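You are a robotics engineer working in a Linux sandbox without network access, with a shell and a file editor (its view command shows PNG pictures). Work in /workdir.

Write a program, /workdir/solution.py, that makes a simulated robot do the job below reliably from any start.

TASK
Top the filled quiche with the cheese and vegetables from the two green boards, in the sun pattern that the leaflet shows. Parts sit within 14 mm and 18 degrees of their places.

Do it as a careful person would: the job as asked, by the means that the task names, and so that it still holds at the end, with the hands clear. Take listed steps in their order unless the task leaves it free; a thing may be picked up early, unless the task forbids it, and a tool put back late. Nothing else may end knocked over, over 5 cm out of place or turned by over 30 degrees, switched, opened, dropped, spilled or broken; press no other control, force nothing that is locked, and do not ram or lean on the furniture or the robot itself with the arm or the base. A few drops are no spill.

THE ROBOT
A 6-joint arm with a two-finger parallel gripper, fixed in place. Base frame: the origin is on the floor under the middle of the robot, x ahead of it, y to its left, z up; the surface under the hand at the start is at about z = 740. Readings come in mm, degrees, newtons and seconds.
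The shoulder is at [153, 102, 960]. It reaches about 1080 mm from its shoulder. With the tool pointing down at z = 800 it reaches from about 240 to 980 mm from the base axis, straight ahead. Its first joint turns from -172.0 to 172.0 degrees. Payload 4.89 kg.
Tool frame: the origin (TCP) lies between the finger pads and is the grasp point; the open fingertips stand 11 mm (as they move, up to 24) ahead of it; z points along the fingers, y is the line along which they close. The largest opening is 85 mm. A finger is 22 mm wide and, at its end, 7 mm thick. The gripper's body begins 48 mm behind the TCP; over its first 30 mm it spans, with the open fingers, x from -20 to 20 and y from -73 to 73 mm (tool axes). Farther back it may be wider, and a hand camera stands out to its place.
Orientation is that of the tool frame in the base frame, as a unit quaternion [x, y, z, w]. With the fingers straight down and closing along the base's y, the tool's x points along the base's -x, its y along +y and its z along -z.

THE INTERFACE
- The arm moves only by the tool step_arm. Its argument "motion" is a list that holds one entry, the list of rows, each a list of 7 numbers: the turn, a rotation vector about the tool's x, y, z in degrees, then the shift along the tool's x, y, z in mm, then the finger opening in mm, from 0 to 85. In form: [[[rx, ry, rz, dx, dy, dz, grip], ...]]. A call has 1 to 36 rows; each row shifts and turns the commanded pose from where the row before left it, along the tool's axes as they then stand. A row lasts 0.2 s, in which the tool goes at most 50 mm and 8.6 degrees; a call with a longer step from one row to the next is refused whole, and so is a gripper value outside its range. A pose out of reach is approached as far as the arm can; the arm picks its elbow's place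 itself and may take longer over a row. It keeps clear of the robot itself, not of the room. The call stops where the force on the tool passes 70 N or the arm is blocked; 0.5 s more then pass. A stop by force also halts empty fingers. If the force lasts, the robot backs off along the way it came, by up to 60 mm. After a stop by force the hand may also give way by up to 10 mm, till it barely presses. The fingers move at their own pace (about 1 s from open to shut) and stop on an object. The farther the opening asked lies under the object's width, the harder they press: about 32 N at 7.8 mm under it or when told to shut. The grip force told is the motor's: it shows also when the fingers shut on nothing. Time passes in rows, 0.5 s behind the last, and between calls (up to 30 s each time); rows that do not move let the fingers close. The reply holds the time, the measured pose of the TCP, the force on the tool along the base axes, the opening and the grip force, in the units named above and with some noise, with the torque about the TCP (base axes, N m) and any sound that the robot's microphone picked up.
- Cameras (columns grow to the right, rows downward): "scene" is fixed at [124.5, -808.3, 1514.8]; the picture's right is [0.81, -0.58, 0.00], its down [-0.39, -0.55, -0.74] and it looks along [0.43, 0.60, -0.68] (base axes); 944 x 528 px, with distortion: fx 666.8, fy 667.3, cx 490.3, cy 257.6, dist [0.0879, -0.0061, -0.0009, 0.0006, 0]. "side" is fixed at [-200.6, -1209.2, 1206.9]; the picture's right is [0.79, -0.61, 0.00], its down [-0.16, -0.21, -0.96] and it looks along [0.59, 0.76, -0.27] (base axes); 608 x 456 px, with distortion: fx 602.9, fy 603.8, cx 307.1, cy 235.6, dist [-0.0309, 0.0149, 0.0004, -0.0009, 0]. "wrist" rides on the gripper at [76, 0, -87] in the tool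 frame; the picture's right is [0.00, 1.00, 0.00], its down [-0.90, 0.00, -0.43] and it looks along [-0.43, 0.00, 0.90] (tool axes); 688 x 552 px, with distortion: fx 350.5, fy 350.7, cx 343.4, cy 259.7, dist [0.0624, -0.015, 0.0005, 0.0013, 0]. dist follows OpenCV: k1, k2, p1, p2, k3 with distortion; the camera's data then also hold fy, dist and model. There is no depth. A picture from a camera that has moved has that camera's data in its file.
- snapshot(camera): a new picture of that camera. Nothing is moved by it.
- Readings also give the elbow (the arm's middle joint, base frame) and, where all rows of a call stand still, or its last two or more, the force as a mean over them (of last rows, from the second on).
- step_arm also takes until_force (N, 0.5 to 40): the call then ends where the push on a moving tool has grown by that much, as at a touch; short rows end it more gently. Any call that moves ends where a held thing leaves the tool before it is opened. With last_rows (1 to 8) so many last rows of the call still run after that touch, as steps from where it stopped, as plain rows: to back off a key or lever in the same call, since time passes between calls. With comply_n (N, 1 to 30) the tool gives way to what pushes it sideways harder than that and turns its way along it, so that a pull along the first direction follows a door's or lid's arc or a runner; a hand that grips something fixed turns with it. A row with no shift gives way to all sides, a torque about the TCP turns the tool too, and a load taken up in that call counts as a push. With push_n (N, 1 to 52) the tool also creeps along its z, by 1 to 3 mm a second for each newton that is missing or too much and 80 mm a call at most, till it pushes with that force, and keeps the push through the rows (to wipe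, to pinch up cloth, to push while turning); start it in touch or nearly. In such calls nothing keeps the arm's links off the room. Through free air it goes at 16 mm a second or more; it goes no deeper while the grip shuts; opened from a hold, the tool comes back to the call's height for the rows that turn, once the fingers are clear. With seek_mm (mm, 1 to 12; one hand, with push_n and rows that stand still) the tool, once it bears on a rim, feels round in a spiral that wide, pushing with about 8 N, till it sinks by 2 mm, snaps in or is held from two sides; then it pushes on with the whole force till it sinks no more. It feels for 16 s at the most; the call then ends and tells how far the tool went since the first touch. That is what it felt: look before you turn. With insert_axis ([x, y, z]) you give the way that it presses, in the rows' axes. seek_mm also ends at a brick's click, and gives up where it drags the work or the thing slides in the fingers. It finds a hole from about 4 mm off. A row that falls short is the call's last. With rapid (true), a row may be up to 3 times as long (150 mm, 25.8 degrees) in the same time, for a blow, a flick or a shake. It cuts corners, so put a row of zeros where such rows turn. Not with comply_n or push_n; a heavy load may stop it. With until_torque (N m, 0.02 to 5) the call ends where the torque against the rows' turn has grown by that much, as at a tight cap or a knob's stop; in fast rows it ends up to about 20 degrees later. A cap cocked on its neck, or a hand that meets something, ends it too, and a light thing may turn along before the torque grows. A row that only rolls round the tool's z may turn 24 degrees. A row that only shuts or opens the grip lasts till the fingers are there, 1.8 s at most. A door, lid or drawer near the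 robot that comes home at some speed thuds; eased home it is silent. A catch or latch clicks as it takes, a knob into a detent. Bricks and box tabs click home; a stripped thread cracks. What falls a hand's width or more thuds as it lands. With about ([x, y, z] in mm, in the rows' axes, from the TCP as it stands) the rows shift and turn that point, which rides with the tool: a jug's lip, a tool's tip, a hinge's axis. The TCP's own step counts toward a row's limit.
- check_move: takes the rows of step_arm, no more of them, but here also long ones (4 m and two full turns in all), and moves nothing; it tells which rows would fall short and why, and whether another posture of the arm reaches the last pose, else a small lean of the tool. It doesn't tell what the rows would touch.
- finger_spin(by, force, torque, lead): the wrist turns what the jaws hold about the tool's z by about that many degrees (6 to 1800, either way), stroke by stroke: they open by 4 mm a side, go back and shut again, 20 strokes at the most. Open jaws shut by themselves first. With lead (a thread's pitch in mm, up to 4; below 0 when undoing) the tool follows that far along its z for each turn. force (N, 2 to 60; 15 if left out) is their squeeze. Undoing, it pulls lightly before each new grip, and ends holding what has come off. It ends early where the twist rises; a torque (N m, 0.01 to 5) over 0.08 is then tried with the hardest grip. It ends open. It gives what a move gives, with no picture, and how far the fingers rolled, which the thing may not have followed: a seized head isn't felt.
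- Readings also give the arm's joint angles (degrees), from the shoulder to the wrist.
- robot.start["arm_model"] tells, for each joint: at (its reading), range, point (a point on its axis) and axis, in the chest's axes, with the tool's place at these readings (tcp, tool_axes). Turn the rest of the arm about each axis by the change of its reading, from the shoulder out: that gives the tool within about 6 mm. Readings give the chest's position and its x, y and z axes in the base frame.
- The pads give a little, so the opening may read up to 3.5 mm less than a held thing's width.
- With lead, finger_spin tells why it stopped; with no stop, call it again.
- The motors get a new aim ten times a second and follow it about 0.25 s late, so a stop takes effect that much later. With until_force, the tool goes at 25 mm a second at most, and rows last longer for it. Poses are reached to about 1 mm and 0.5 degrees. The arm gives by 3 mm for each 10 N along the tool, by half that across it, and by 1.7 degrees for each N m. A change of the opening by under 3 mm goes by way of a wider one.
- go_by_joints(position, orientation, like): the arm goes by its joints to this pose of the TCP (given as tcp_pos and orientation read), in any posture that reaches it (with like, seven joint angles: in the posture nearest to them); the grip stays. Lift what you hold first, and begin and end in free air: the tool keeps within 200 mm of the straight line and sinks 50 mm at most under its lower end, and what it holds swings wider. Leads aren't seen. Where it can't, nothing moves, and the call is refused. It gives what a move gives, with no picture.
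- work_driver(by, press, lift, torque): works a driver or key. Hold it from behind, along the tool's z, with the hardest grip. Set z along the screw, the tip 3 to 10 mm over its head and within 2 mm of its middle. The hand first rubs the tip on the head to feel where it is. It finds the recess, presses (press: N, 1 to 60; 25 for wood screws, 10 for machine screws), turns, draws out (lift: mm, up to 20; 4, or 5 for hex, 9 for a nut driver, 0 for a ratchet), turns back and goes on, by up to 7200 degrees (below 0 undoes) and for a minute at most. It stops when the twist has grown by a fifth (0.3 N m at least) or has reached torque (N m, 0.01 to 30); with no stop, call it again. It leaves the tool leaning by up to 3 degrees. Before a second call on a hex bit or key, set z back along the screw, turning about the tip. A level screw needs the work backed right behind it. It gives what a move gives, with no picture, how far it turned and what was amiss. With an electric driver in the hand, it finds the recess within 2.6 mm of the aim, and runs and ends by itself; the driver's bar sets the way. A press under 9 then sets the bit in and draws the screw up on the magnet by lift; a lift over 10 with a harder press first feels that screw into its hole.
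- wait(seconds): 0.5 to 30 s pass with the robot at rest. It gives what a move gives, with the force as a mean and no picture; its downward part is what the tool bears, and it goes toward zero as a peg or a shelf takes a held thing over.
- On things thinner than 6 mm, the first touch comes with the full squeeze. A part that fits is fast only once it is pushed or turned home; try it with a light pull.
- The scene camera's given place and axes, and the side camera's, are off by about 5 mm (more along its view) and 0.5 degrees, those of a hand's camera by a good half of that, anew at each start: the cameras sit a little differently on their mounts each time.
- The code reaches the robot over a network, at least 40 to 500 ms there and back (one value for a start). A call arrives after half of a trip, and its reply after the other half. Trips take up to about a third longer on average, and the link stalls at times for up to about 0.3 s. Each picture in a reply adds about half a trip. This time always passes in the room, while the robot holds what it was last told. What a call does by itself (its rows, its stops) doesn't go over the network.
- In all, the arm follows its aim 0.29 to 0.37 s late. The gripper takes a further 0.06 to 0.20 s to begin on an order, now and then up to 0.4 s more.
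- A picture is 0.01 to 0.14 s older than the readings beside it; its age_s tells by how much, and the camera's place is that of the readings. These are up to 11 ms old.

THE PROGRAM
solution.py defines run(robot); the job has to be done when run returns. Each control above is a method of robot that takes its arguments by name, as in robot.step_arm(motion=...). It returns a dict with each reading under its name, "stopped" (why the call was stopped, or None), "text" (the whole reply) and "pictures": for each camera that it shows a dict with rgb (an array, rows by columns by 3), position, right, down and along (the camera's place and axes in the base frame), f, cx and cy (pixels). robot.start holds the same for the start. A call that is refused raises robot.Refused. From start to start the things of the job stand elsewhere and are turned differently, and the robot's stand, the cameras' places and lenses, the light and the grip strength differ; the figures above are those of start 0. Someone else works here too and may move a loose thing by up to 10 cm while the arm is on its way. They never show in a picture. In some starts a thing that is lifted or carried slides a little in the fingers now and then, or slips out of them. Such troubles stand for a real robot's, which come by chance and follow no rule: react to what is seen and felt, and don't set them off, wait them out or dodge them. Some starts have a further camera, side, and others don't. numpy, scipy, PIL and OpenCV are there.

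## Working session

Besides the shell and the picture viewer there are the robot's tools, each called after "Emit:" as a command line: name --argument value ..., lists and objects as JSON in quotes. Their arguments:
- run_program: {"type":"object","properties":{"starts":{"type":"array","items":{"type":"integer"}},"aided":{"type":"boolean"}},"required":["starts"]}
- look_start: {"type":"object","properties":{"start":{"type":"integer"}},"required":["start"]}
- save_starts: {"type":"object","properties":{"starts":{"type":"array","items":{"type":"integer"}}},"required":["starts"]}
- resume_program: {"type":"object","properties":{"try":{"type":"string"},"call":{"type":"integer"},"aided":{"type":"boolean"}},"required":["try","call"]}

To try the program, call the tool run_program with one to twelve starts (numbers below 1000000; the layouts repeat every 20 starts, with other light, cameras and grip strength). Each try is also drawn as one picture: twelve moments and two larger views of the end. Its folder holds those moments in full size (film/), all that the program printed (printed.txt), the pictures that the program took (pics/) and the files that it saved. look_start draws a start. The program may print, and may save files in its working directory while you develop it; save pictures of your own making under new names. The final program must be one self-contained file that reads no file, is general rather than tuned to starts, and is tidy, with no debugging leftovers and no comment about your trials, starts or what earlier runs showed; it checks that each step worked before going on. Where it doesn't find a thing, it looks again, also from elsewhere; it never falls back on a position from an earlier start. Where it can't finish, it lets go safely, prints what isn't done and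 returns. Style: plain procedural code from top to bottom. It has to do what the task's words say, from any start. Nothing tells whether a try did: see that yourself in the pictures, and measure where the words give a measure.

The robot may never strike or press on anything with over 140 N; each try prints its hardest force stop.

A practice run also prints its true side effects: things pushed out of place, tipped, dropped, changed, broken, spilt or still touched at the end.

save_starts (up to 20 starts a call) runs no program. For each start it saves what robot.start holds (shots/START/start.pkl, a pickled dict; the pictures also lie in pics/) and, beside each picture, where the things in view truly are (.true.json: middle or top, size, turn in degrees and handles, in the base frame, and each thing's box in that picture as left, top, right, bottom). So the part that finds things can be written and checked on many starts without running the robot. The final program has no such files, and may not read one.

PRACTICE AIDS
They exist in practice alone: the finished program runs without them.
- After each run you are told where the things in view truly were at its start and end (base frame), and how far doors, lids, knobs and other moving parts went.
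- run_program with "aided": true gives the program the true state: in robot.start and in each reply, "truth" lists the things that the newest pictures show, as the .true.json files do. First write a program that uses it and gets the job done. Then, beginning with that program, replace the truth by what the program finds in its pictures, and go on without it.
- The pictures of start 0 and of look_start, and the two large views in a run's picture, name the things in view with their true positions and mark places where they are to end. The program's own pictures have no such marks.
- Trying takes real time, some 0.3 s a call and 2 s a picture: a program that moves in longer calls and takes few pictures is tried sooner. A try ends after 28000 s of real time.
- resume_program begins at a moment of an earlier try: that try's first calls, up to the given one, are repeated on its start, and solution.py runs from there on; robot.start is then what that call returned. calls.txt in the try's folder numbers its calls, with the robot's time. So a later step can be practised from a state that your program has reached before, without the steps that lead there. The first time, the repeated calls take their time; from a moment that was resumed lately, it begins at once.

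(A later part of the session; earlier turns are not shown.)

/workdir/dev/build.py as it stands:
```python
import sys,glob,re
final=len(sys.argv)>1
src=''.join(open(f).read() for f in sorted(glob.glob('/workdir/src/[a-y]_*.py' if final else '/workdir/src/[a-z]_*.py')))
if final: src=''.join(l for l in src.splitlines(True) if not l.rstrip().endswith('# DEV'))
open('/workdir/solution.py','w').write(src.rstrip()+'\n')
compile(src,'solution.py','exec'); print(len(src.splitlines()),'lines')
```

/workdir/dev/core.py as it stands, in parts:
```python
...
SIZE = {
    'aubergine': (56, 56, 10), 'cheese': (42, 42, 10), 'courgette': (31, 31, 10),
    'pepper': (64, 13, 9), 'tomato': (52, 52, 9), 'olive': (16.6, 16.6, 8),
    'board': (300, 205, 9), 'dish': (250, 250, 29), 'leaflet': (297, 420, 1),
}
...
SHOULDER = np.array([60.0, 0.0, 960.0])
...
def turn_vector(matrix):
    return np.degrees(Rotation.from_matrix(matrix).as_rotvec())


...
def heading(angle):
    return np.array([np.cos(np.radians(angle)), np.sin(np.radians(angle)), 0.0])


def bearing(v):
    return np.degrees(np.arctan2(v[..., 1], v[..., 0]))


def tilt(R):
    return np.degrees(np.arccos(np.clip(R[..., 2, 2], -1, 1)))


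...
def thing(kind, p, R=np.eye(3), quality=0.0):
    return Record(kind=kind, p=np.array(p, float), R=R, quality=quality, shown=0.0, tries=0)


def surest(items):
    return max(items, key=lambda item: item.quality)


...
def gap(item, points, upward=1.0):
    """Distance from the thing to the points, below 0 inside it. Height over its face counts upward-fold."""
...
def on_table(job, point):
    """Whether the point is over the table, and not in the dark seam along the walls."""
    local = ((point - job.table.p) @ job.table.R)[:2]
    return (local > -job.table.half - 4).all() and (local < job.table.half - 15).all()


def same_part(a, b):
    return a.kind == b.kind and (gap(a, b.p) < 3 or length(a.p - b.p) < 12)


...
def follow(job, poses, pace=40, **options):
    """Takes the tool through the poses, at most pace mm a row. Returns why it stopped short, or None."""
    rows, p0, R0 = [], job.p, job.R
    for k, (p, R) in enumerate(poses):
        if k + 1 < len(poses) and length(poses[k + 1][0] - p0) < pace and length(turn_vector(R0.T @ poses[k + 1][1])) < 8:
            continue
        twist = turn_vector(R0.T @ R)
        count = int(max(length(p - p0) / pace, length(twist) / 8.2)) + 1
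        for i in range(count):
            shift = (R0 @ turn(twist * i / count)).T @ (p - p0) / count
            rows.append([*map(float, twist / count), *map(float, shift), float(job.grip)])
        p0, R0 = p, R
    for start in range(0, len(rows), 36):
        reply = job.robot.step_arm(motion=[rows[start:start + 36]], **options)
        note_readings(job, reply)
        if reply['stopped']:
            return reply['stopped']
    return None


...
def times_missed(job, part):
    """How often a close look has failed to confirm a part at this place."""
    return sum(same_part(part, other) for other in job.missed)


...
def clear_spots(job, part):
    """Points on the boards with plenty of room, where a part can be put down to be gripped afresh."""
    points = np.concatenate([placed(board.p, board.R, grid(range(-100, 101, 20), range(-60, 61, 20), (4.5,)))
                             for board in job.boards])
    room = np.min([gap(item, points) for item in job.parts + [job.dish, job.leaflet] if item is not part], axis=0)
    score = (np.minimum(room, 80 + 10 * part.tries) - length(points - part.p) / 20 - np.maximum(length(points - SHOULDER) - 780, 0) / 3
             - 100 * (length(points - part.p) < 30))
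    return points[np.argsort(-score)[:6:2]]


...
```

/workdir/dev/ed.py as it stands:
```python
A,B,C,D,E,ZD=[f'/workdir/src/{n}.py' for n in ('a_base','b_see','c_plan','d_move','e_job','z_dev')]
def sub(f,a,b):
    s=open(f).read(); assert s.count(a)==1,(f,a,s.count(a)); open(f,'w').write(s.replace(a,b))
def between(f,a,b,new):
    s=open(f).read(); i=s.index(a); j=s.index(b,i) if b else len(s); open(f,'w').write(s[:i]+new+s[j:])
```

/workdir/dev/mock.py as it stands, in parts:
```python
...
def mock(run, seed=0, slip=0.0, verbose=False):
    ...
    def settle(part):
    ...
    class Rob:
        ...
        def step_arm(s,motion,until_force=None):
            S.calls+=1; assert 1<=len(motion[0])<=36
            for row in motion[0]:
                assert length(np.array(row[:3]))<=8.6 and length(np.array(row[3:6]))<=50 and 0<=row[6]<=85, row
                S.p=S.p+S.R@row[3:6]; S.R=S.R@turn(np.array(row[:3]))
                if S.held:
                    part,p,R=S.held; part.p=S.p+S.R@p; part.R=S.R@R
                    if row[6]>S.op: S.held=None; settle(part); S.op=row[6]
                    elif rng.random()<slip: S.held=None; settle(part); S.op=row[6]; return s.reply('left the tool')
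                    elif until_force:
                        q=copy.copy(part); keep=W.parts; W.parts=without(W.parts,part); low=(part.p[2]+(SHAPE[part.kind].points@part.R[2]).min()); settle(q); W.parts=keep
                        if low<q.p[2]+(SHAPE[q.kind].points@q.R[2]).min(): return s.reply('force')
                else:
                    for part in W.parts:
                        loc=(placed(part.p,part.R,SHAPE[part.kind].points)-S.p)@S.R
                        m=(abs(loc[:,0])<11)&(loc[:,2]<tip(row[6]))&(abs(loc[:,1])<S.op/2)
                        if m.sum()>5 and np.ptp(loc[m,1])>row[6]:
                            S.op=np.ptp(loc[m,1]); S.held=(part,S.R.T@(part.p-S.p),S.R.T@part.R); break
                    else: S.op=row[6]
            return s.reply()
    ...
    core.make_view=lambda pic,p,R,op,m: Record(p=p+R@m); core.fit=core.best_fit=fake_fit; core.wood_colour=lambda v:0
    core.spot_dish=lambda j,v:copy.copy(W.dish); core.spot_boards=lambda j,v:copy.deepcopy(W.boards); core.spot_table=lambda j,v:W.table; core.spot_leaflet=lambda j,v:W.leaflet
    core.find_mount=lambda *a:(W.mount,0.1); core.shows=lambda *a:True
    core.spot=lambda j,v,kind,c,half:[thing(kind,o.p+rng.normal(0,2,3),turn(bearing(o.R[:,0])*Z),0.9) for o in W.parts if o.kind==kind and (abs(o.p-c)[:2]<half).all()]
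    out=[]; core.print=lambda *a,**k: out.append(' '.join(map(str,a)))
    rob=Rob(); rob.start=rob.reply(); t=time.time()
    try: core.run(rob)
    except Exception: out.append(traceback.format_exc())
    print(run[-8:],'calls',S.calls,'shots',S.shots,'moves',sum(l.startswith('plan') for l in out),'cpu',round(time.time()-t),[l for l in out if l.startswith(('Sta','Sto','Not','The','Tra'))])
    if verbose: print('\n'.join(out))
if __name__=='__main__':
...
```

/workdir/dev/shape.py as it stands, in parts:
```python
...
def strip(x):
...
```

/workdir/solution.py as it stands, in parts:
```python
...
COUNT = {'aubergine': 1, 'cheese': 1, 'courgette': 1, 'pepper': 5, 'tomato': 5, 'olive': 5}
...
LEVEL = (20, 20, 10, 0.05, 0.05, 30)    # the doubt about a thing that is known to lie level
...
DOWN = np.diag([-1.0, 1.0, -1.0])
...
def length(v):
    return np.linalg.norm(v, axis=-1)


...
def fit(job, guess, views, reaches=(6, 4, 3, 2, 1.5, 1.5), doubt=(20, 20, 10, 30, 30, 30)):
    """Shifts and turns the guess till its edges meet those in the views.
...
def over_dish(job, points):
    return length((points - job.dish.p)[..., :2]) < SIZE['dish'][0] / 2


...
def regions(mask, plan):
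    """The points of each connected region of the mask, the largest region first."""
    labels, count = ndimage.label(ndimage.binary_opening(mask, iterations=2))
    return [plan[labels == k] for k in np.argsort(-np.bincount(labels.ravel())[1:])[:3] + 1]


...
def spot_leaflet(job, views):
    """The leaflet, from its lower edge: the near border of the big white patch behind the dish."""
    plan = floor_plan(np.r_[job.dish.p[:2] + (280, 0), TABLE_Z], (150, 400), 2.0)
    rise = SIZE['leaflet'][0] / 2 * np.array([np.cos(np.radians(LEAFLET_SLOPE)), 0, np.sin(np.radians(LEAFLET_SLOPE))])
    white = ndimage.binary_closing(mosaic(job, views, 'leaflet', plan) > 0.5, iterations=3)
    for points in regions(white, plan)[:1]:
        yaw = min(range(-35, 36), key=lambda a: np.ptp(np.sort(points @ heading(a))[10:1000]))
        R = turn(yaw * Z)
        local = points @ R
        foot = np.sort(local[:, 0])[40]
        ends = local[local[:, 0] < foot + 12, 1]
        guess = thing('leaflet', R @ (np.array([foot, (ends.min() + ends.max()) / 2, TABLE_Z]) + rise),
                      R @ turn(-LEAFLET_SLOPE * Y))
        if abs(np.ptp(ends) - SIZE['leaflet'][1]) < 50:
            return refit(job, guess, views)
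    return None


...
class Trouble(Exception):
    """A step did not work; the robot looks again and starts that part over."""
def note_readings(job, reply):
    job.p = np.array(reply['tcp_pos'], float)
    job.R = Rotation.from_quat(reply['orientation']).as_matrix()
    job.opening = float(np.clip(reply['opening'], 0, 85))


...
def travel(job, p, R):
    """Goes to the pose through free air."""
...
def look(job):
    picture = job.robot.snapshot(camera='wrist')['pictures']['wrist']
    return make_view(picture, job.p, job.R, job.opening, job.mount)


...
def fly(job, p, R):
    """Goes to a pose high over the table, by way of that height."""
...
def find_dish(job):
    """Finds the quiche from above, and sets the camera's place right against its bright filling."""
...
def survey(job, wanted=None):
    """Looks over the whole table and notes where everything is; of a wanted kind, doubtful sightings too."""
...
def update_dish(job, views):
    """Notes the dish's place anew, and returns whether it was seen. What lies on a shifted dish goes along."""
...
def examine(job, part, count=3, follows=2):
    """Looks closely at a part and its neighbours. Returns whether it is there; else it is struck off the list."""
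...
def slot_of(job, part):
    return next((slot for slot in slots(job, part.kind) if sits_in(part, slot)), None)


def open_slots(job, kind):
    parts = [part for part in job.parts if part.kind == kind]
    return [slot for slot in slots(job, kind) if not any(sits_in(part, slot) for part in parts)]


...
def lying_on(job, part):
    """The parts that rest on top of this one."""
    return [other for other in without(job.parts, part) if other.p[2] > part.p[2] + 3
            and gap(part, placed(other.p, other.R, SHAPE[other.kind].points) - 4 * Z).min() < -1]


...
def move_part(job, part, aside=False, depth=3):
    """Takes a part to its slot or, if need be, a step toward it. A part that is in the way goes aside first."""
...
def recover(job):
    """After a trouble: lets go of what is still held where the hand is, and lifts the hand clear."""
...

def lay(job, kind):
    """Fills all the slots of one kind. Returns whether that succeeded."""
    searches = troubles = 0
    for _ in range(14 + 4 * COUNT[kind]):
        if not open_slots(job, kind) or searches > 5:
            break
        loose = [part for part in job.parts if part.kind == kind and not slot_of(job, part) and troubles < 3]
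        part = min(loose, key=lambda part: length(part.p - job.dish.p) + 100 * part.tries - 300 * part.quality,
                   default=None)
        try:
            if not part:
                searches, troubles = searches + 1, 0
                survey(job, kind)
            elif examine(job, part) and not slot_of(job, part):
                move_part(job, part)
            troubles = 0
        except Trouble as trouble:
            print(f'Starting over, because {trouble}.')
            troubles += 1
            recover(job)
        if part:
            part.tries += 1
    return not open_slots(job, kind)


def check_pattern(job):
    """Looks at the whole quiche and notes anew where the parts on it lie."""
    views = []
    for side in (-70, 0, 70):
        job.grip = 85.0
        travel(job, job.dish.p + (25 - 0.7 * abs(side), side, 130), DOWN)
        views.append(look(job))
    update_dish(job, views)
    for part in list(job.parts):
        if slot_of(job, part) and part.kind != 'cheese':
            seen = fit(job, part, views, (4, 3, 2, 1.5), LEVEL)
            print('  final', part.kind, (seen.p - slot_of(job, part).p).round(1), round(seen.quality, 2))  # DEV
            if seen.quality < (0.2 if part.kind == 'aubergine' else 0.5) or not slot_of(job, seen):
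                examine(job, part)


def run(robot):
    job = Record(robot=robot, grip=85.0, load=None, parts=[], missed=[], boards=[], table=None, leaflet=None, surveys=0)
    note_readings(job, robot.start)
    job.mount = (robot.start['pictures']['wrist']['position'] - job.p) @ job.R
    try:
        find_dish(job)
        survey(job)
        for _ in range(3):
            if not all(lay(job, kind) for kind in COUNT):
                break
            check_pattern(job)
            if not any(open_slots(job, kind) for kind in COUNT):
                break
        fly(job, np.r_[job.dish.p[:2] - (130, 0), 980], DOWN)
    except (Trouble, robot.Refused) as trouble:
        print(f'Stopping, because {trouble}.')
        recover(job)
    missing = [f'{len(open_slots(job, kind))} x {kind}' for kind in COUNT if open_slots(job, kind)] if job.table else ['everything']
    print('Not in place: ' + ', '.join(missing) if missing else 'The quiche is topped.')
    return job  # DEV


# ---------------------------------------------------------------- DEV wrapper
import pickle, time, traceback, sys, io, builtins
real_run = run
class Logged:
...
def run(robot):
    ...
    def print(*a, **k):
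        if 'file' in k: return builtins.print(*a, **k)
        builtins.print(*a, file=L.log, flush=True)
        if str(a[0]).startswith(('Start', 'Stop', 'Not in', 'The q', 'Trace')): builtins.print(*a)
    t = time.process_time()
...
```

Emit:
run_program --starts '[48,42,43,44,45,46]' --aided true

```text
start 48: the program ran to its end; ended at 843 s after 543 calls; force stops 0; side effects: none; picture: runs/015_start48/film.png
truly, at the start (base frame, mm): filled quiche middle [759.0, -105.0, 754.0], turned -89.0 degrees; aubergine slice middle [836.0, 120.0, 754.0], turned -12.0 degrees; goat cheese slice middle [497.0, -404.0, 745.0], turned 70.0 degrees; courgette slice middle [774.0, -581.0, 745.0], turned -176.0 degrees; thick tomato slice middle [697.0, 102.0, 753.0], turned -91.0 degrees; yellow pepper strip middle [900.0, -588.0, 744.0], turned -44.0 degrees; black olive ring middle [839.0, -381.0, 753.0], turned 167.0 degrees; thick tomato slice middle [609.0, 84.0, 753.0], turned 137.0 degrees; yellow pepper strip middle [646.0, -419.0, 753.0], turned 6.0 degrees; black olive ring middle [659.0, -529.0, 744.0], turned -114.0 degrees; thick tomato slice middle [526.0, 210.0, 749.0], turned -101.0 degrees; yellow pepper strip middle [996.0, -382.0, 744.0], turned 39.0 degrees; black olive ring middle [550.0, -515.0, 744.0], turned -75.0 degrees; thick tomato slice middle [944.0, 197.0, 744.0], turned 3.0 degrees; yellow pepper strip middle [564.0, -466.0, 753.0], turned 15.0 degrees; black olive ring middle [826.0, -523.0, 744.0], turned 120.0 degrees
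truly, at the end (base frame, mm): filled quiche middle [759.0, -105.0, 754.0], turned -89.0 degrees; aubergine slice middle [759.0, -105.0, 768.0], turned -27.0 degrees; goat cheese slice middle [759.0, -105.0, 778.0], turned 114.0 degrees; courgette slice middle [759.0, -105.0, 788.0], turned -146.0 degrees; thick tomato slice middle [835.0, -105.0, 767.0], turned -106.0 degrees; yellow pepper strip middle [738.0, -171.0, 767.0], turned -108.0 degrees; black olive ring middle [696.0, -151.0, 776.0], turned -175.0 degrees; thick tomato slice middle [783.0, -33.0, 767.0], turned 179.0 degrees; yellow pepper strip middle [812.0, -146.0, 767.0], turned -40.0 degrees; black olive ring middle [780.0, -33.0, 776.0], turned -73.0 degrees; thick tomato slice middle [782.0, -176.0, 767.0], turned -173.0 degrees; yellow pepper strip middle [688.0, -105.0, 767.0], turned 180.0 degrees; black olive ring middle [695.0, -58.0, 776.0], turned -35.0 degrees; thick tomato slice middle [697.0, -151.0, 767.0], turned -96.0 degrees; yellow pepper strip middle [815.0, -66.0, 767.0], turned 35.0 degrees; black olive ring middle [836.0, -106.0, 776.0], turned 149.0 degrees
The quiche is topped.
calls 543 clock 843.4 cpu 100

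start 42: the program ran to its end; ended at 653 s after 461 calls; force stops 0; side effects: none; picture: runs/015_start42/film.png
truly, at the start (base frame, mm): filled quiche middle [687.0, -60.0, 754.0], turned -95.0 degrees; aubergine slice middle [618.0, 476.0, 745.0], turned 173.0 degrees; goat cheese slice middle [764.0, -340.0, 754.0], turned -180.0 degrees; courgette slice middle [471.0, -227.0, 745.0], turned 117.0 degrees; thick tomato slice middle [520.0, 215.0, 753.0], turned -166.0 degrees; yellow pepper strip middle [493.0, -165.0, 744.0], turned 40.0 degrees; black olive ring middle [781.0, -421.0, 753.0], turned 144.0 degrees; thick tomato slice middle [695.0, 124.0, 753.0], turned 160.0 degrees; yellow pepper strip middle [494.0, -102.0, 744.0], turned 18.0 degrees; black olive ring middle [802.0, -226.0, 753.0], turned -122.0 degrees; thick tomato slice middle [511.0, 135.0, 753.0], turned 1.0 degrees; yellow pepper strip middle [494.0, 23.0, 744.0], turned 149.0 degrees; black olive ring middle [606.0, -471.0, 744.0], turned -24.0 degrees; thick tomato slice middle [781.0, 422.0, 744.0], turned -128.0 degrees; yellow pepper strip middle [569.0, -545.0, 744.0], turned -46.0 degrees; black olive ring middle [919.0, -290.0, 744.0], turned -27.0 degrees
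truly, at the end (base frame, mm): filled quiche middle [687.0, -60.0, 754.0], turned -95.0 degrees; aubergine slice middle [687.0, -59.0, 768.0], turned 128.0 degrees; goat cheese slice middle [688.0, -60.0, 778.0], turned -165.0 degrees; courgette slice middle [687.0, -60.0, 788.0], turned 146.0 degrees; thick tomato slice middle [624.0, -107.0, 767.0], turned -116.0 degrees; yellow pepper strip middle [742.0, -20.0, 767.0], turned 34.0 degrees; black olive ring middle [764.0, -59.0, 776.0], turned 171.0 degrees; thick tomato slice middle [762.0, -60.0, 767.0], turned 153.0 degrees; yellow pepper strip middle [742.0, -100.0, 767.0], turned -39.0 degrees; black olive ring middle [622.0, -106.0, 776.0], turned -111.0 degrees; thick tomato slice middle [623.0, -14.0, 767.0], turned -36.0 degrees; yellow pepper strip middle [614.0, -61.0, 767.0], turned -179.0 degrees; black olive ring middle [623.0, -14.0, 776.0], turned 7.0 degrees; thick tomato slice middle [710.0, 13.0, 767.0], turned -116.0 degrees; yellow pepper strip middle [666.0, 5.0, 767.0], turned 107.0 degrees; black olive ring middle [711.0, -133.0, 776.0], turned 33.0 degrees
The quiche is topped.
calls 461 clock 653.0 cpu 84

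start 43: the program ran to its end; ended at 759 s after 457 calls; force stops 0; side effects: none; picture: runs/015_start43/film.png
truly, at the start (base frame, mm): filled quiche middle [626.0, 0.0, 754.0], turned -90.0 degrees; aubergine slice middle [426.0, 315.0, 745.0], turned -70.0 degrees; goat cheese slice middle [717.0, -468.0, 745.0], turned -20.0 degrees; courgette slice middle [615.0, -308.0, 754.0], turned -54.0 degrees; thick tomato slice middle [591.0, 451.0, 744.0], turned 174.0 degrees; yellow pepper strip middle [536.0, -378.0, 750.0], turned 60.0 degrees; black olive ring middle [794.0, -390.0, 744.0], turned -122.0 degrees; thick tomato slice middle [451.0, 48.0, 744.0], turned -135.0 degrees; yellow pepper strip middle [792.0, -52.0, 744.0], turned 97.0 degrees; black olive ring middle [441.0, -54.0, 744.0], turned 38.0 degrees; thick tomato slice middle [669.0, 209.0, 753.0], turned -14.0 degrees; yellow pepper strip middle [715.0, -164.0, 753.0], turned 166.0 degrees; black olive ring middle [695.0, -294.0, 753.0], turned 109.0 degrees; thick tomato slice middle [829.0, 303.0, 744.0], turned -156.0 degrees; yellow pepper strip middle [521.0, -194.0, 753.0], turned -100.0 degrees; black olive ring middle [691.0, -238.0, 753.0], turned 117.0 degrees
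truly, at the end (base frame, mm): filled quiche middle [626.0, 0.0, 754.0], turned -90.0 degrees; aubergine slice middle [625.0, 2.0, 768.0], turned -100.0 degrees; goat cheese slice middle [626.0, 1.0, 778.0], turned 10.0 degrees; courgette slice middle [624.0, 0.0, 788.0], turned -24.0 degrees; thick tomato slice middle [650.0, 72.0, 767.0], turned 171.0 degrees; yellow pepper strip middle [681.0, 40.0, 767.0], turned 34.0 degrees; black olive ring middle [561.0, 45.0, 776.0], turned -83.0 degrees; thick tomato slice middle [561.0, -47.0, 767.0], turned -113.0 degrees; yellow pepper strip middle [552.0, 1.0, 767.0], turned -179.0 degrees; black olive ring middle [701.0, 1.0, 776.0], turned 52.0 degrees; thick tomato slice middle [651.0, -72.0, 767.0], turned -85.0 degrees; yellow pepper strip middle [604.0, 69.0, 767.0], turned 110.0 degrees; black olive ring middle [649.0, 74.0, 776.0], turned 136.0 degrees; thick tomato slice middle [701.0, -1.0, 767.0], turned -171.0 degrees; yellow pepper strip middle [681.0, -39.0, 767.0], turned -37.0 degrees; black olive ring middle [649.0, -73.0, 776.0], turned 120.0 degrees
The quiche is topped.
calls 457 clock 758.9 cpu 82

start 44: the program ran to its end; ended at 804 s after 462 calls; force stops 0; side effects: none; picture: runs/015_start44/film.png
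truly, at the start (base frame, mm): filled quiche middle [776.0, 0.0, 754.0], turned -90.0 degrees; aubergine slice middle [896.0, 245.0, 754.0], turned -67.0 degrees; goat cheese slice middle [733.0, -417.0, 745.0], turned 39.0 degrees; courgette slice middle [1016.0, -305.0, 745.0], turned 159.0 degrees; thick tomato slice middle [679.0, 370.0, 753.0], turned 36.0 degrees; yellow pepper strip middle [666.0, -199.0, 753.0], turned 81.0 degrees; black olive ring middle [669.0, -492.0, 744.0], turned 112.0 degrees; thick tomato slice middle [601.0, 81.0, 744.0], turned 118.0 degrees; yellow pepper strip middle [601.0, -87.0, 744.0], turned 22.0 degrees; black olive ring middle [732.0, -242.0, 753.0], turned 59.0 degrees; thick tomato slice middle [759.0, 319.0, 753.0], turned 7.0 degrees; yellow pepper strip middle [590.0, -35.0, 744.0], turned -17.0 degrees; black olive ring middle [930.0, -171.0, 744.0], turned -161.0 degrees; thick tomato slice middle [610.0, 187.0, 753.0], turned 60.0 degrees; yellow pepper strip middle [846.0, -168.0, 753.0], turned 175.0 degrees; black olive ring middle [853.0, -372.0, 753.0], turned 17.0 degrees
truly, at the end (base frame, mm): filled quiche middle [776.0, 0.0, 754.0], turned -90.0 degrees; aubergine slice middle [776.0, -1.0, 768.0], turned -82.0 degrees; goat cheese slice middle [776.0, -1.0, 778.0], turned 68.0 degrees; courgette slice middle [772.0, 1.0, 788.0], turned 174.0 degrees; thick tomato slice middle [799.0, -71.0, 767.0], turned -51.0 degrees; yellow pepper strip middle [754.0, 70.0, 767.0], turned 109.0 degrees; black olive ring middle [799.0, 73.0, 776.0], turned 163.0 degrees; thick tomato slice middle [714.0, -46.0, 767.0], turned 124.0 degrees; yellow pepper strip middle [832.0, 39.0, 767.0], turned 34.0 degrees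; black olive ring middle [711.0, 45.0, 776.0], turned 82.0 degrees; thick tomato slice middle [799.0, 72.0, 767.0], turned 33.0 degrees; yellow pepper strip middle [831.0, -40.0, 767.0], turned -38.0 degrees; black olive ring middle [853.0, -2.0, 776.0], turned -151.0 degrees; thick tomato slice middle [713.0, 45.0, 767.0], turned -6.0 degrees; yellow pepper strip middle [702.0, 0.0, 767.0], turned -180.0 degrees; black olive ring middle [713.0, -46.0, 776.0], turned 41.0 degrees
The quiche is topped.
calls 462 clock 803.6 cpu 87

start 45: the program ran to its end; ended at 787 s after 463 calls; force stops 0; side effects: none; picture: runs/015_start45/film.png
truly, at the start (base frame, mm): filled quiche middle [749.0, -42.0, 754.0], turned -87.0 degrees; aubergine slice middle [834.0, 187.0, 754.0], turned -36.0 degrees; goat cheese slice middle [969.0, -353.0, 745.0], turned 142.0 degrees; courgette slice middle [689.0, -309.0, 754.0], turned 161.0 degrees; thick tomato slice middle [660.0, 169.0, 753.0], turned 113.0 degrees; yellow pepper strip middle [818.0, -441.0, 744.0], turned -6.0 degrees; black olive ring middle [841.0, -251.0, 753.0], turned 42.0 degrees; thick tomato slice middle [752.0, 393.0, 744.0], turned 147.0 degrees; yellow pepper strip middle [749.0, -432.0, 751.0], turned 152.0 degrees; black olive ring middle [676.0, -532.0, 744.0], turned 164.0 degrees; thick tomato slice middle [533.0, 290.0, 750.0], turned 137.0 degrees; yellow pepper strip middle [544.0, -470.0, 744.0], turned -130.0 degrees; black olive ring middle [853.0, -198.0, 744.0], turned 179.0 degrees; thick tomato slice middle [535.0, -73.0, 744.0], turned 114.0 degrees; yellow pepper strip middle [692.0, -226.0, 753.0], turned -38.0 degrees; black olive ring middle [529.0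, -261.0, 744.0], turned -166.0 degrees
truly, at the end (base frame, mm): filled quiche middle [749.0, -42.0, 754.0], turned -87.0 degrees; aubergine slice middle [748.0, -43.0, 768.0], turned -51.0 degrees; goat cheese slice middle [750.0, -43.0, 778.0], turned 141.0 degrees; courgette slice middle [750.0, -42.0, 788.0], turned -170.0 degrees; thick tomato slice middle [686.0, -88.0, 767.0], turned 120.0 degrees; yellow pepper strip middle [727.0, -107.0, 767.0], turned -109.0 degrees; black olive ring middle [773.0, 30.0, 776.0], turned 70.0 degrees; thick tomato slice middle [826.0, -42.0, 767.0], turned 88.0 degrees; yellow pepper strip middle [677.0, -41.0, 767.0], turned -179.0 degrees; black olive ring middle [773.0, -116.0, 776.0], turned -168.0 degrees; thick tomato slice middle [687.0, 3.0, 767.0], turned 99.0 degrees; yellow pepper strip middle [727.0, 26.0, 767.0], turned 109.0 degrees; black olive ring middle [826.0, -43.0, 776.0], turned -104.0 degrees; thick tomato slice middle [772.0, 28.0, 767.0], turned -159.0 degrees; yellow pepper strip middle [805.0, -83.0, 767.0], turned -39.0 degrees; black olive ring middle [686.0, 3.0, 776.0], turned -135.0 degrees
The quiche is topped.
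calls 463 clock 787.2 cpu 77

start 46: the program ran to its end; ended at 744 s after 492 calls; force stops 0; side effects: none; picture: runs/015_start46/film.png
truly, at the start (base frame, mm): filled quiche middle [726.0, -100.0, 754.0], turned -90.0 degrees; aubergine slice middle [660.0, 375.0, 745.0], turned 30.0 degrees; goat cheese slice middle [965.0, -447.0, 745.0], turned 150.0 degrees; courgette slice middle [620.0, -478.0, 753.0], turned -175.0 degrees; thick tomato slice middle [675.0, 80.0, 753.0], turned -151.0 degrees; yellow pepper strip middle [807.0, -271.0, 753.0], turned 163.0 degrees; black olive ring middle [532.0, -368.0, 744.0], turned -73.0 degrees; thick tomato slice middle [726.0, 216.0, 753.0], turned 1.0 degrees; yellow pepper strip middle [858.0, -574.0, 744.0], turned -54.0 degrees; black olive ring middle [723.0, -464.0, 753.0], turned 150.0 degrees; thick tomato slice middle [872.0, 357.0, 744.0], turned -153.0 degrees; yellow pepper strip middle [892.0, -296.0, 744.0], turned -111.0 degrees; black olive ring middle [884.0, -230.0, 744.0], turned -25.0 degrees; thick tomato slice middle [541.0, -90.0, 744.0], turned -97.0 degrees; yellow pepper strip middle [818.0, -454.0, 753.0], turned -74.0 degrees; black olive ring middle [636.0, -252.0, 744.0], turned -100.0 degrees
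truly, at the end (base frame, mm): filled quiche middle [726.0, -100.0, 754.0], turned -90.0 degrees; aubergine slice middle [727.0, -100.0, 768.0], turned 0.0 degrees; goat cheese slice middle [725.0, -99.0, 778.0], turned 165.0 degrees; courgette slice middle [726.0, -99.0, 788.0], turned -98.0 degrees; thick tomato slice middle [800.0, -100.0, 767.0], turned 164.0 degrees; yellow pepper strip middle [652.0, -99.0, 767.0], turned -179.0 degrees; black olive ring middle [664.0, -55.0, 776.0], turned -77.0 degrees; thick tomato slice middle [749.0, -171.0, 767.0], turned -100.0 degrees; yellow pepper strip middle [705.0, -36.0, 767.0], turned 107.0 degrees; black olive ring middle [665.0, -147.0, 776.0], turned 169.0 degrees; thick tomato slice middle [749.0, -28.0, 767.0], turned -97.0 degrees; yellow pepper strip middle [780.0, -61.0, 767.0], turned 35.0 degrees; black olive ring middle [800.0, -100.0, 776.0], turned -15.0 degrees; thick tomato slice middle [661.0, -53.0, 767.0], turned -103.0 degrees; yellow pepper strip middle [703.0, -163.0, 767.0], turned -108.0 degrees; black olive ring middle [749.0, -172.0, 776.0], turned -40.0 degrees
The quiche is topped.
calls 492 clock 743.9 cpu 86
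```

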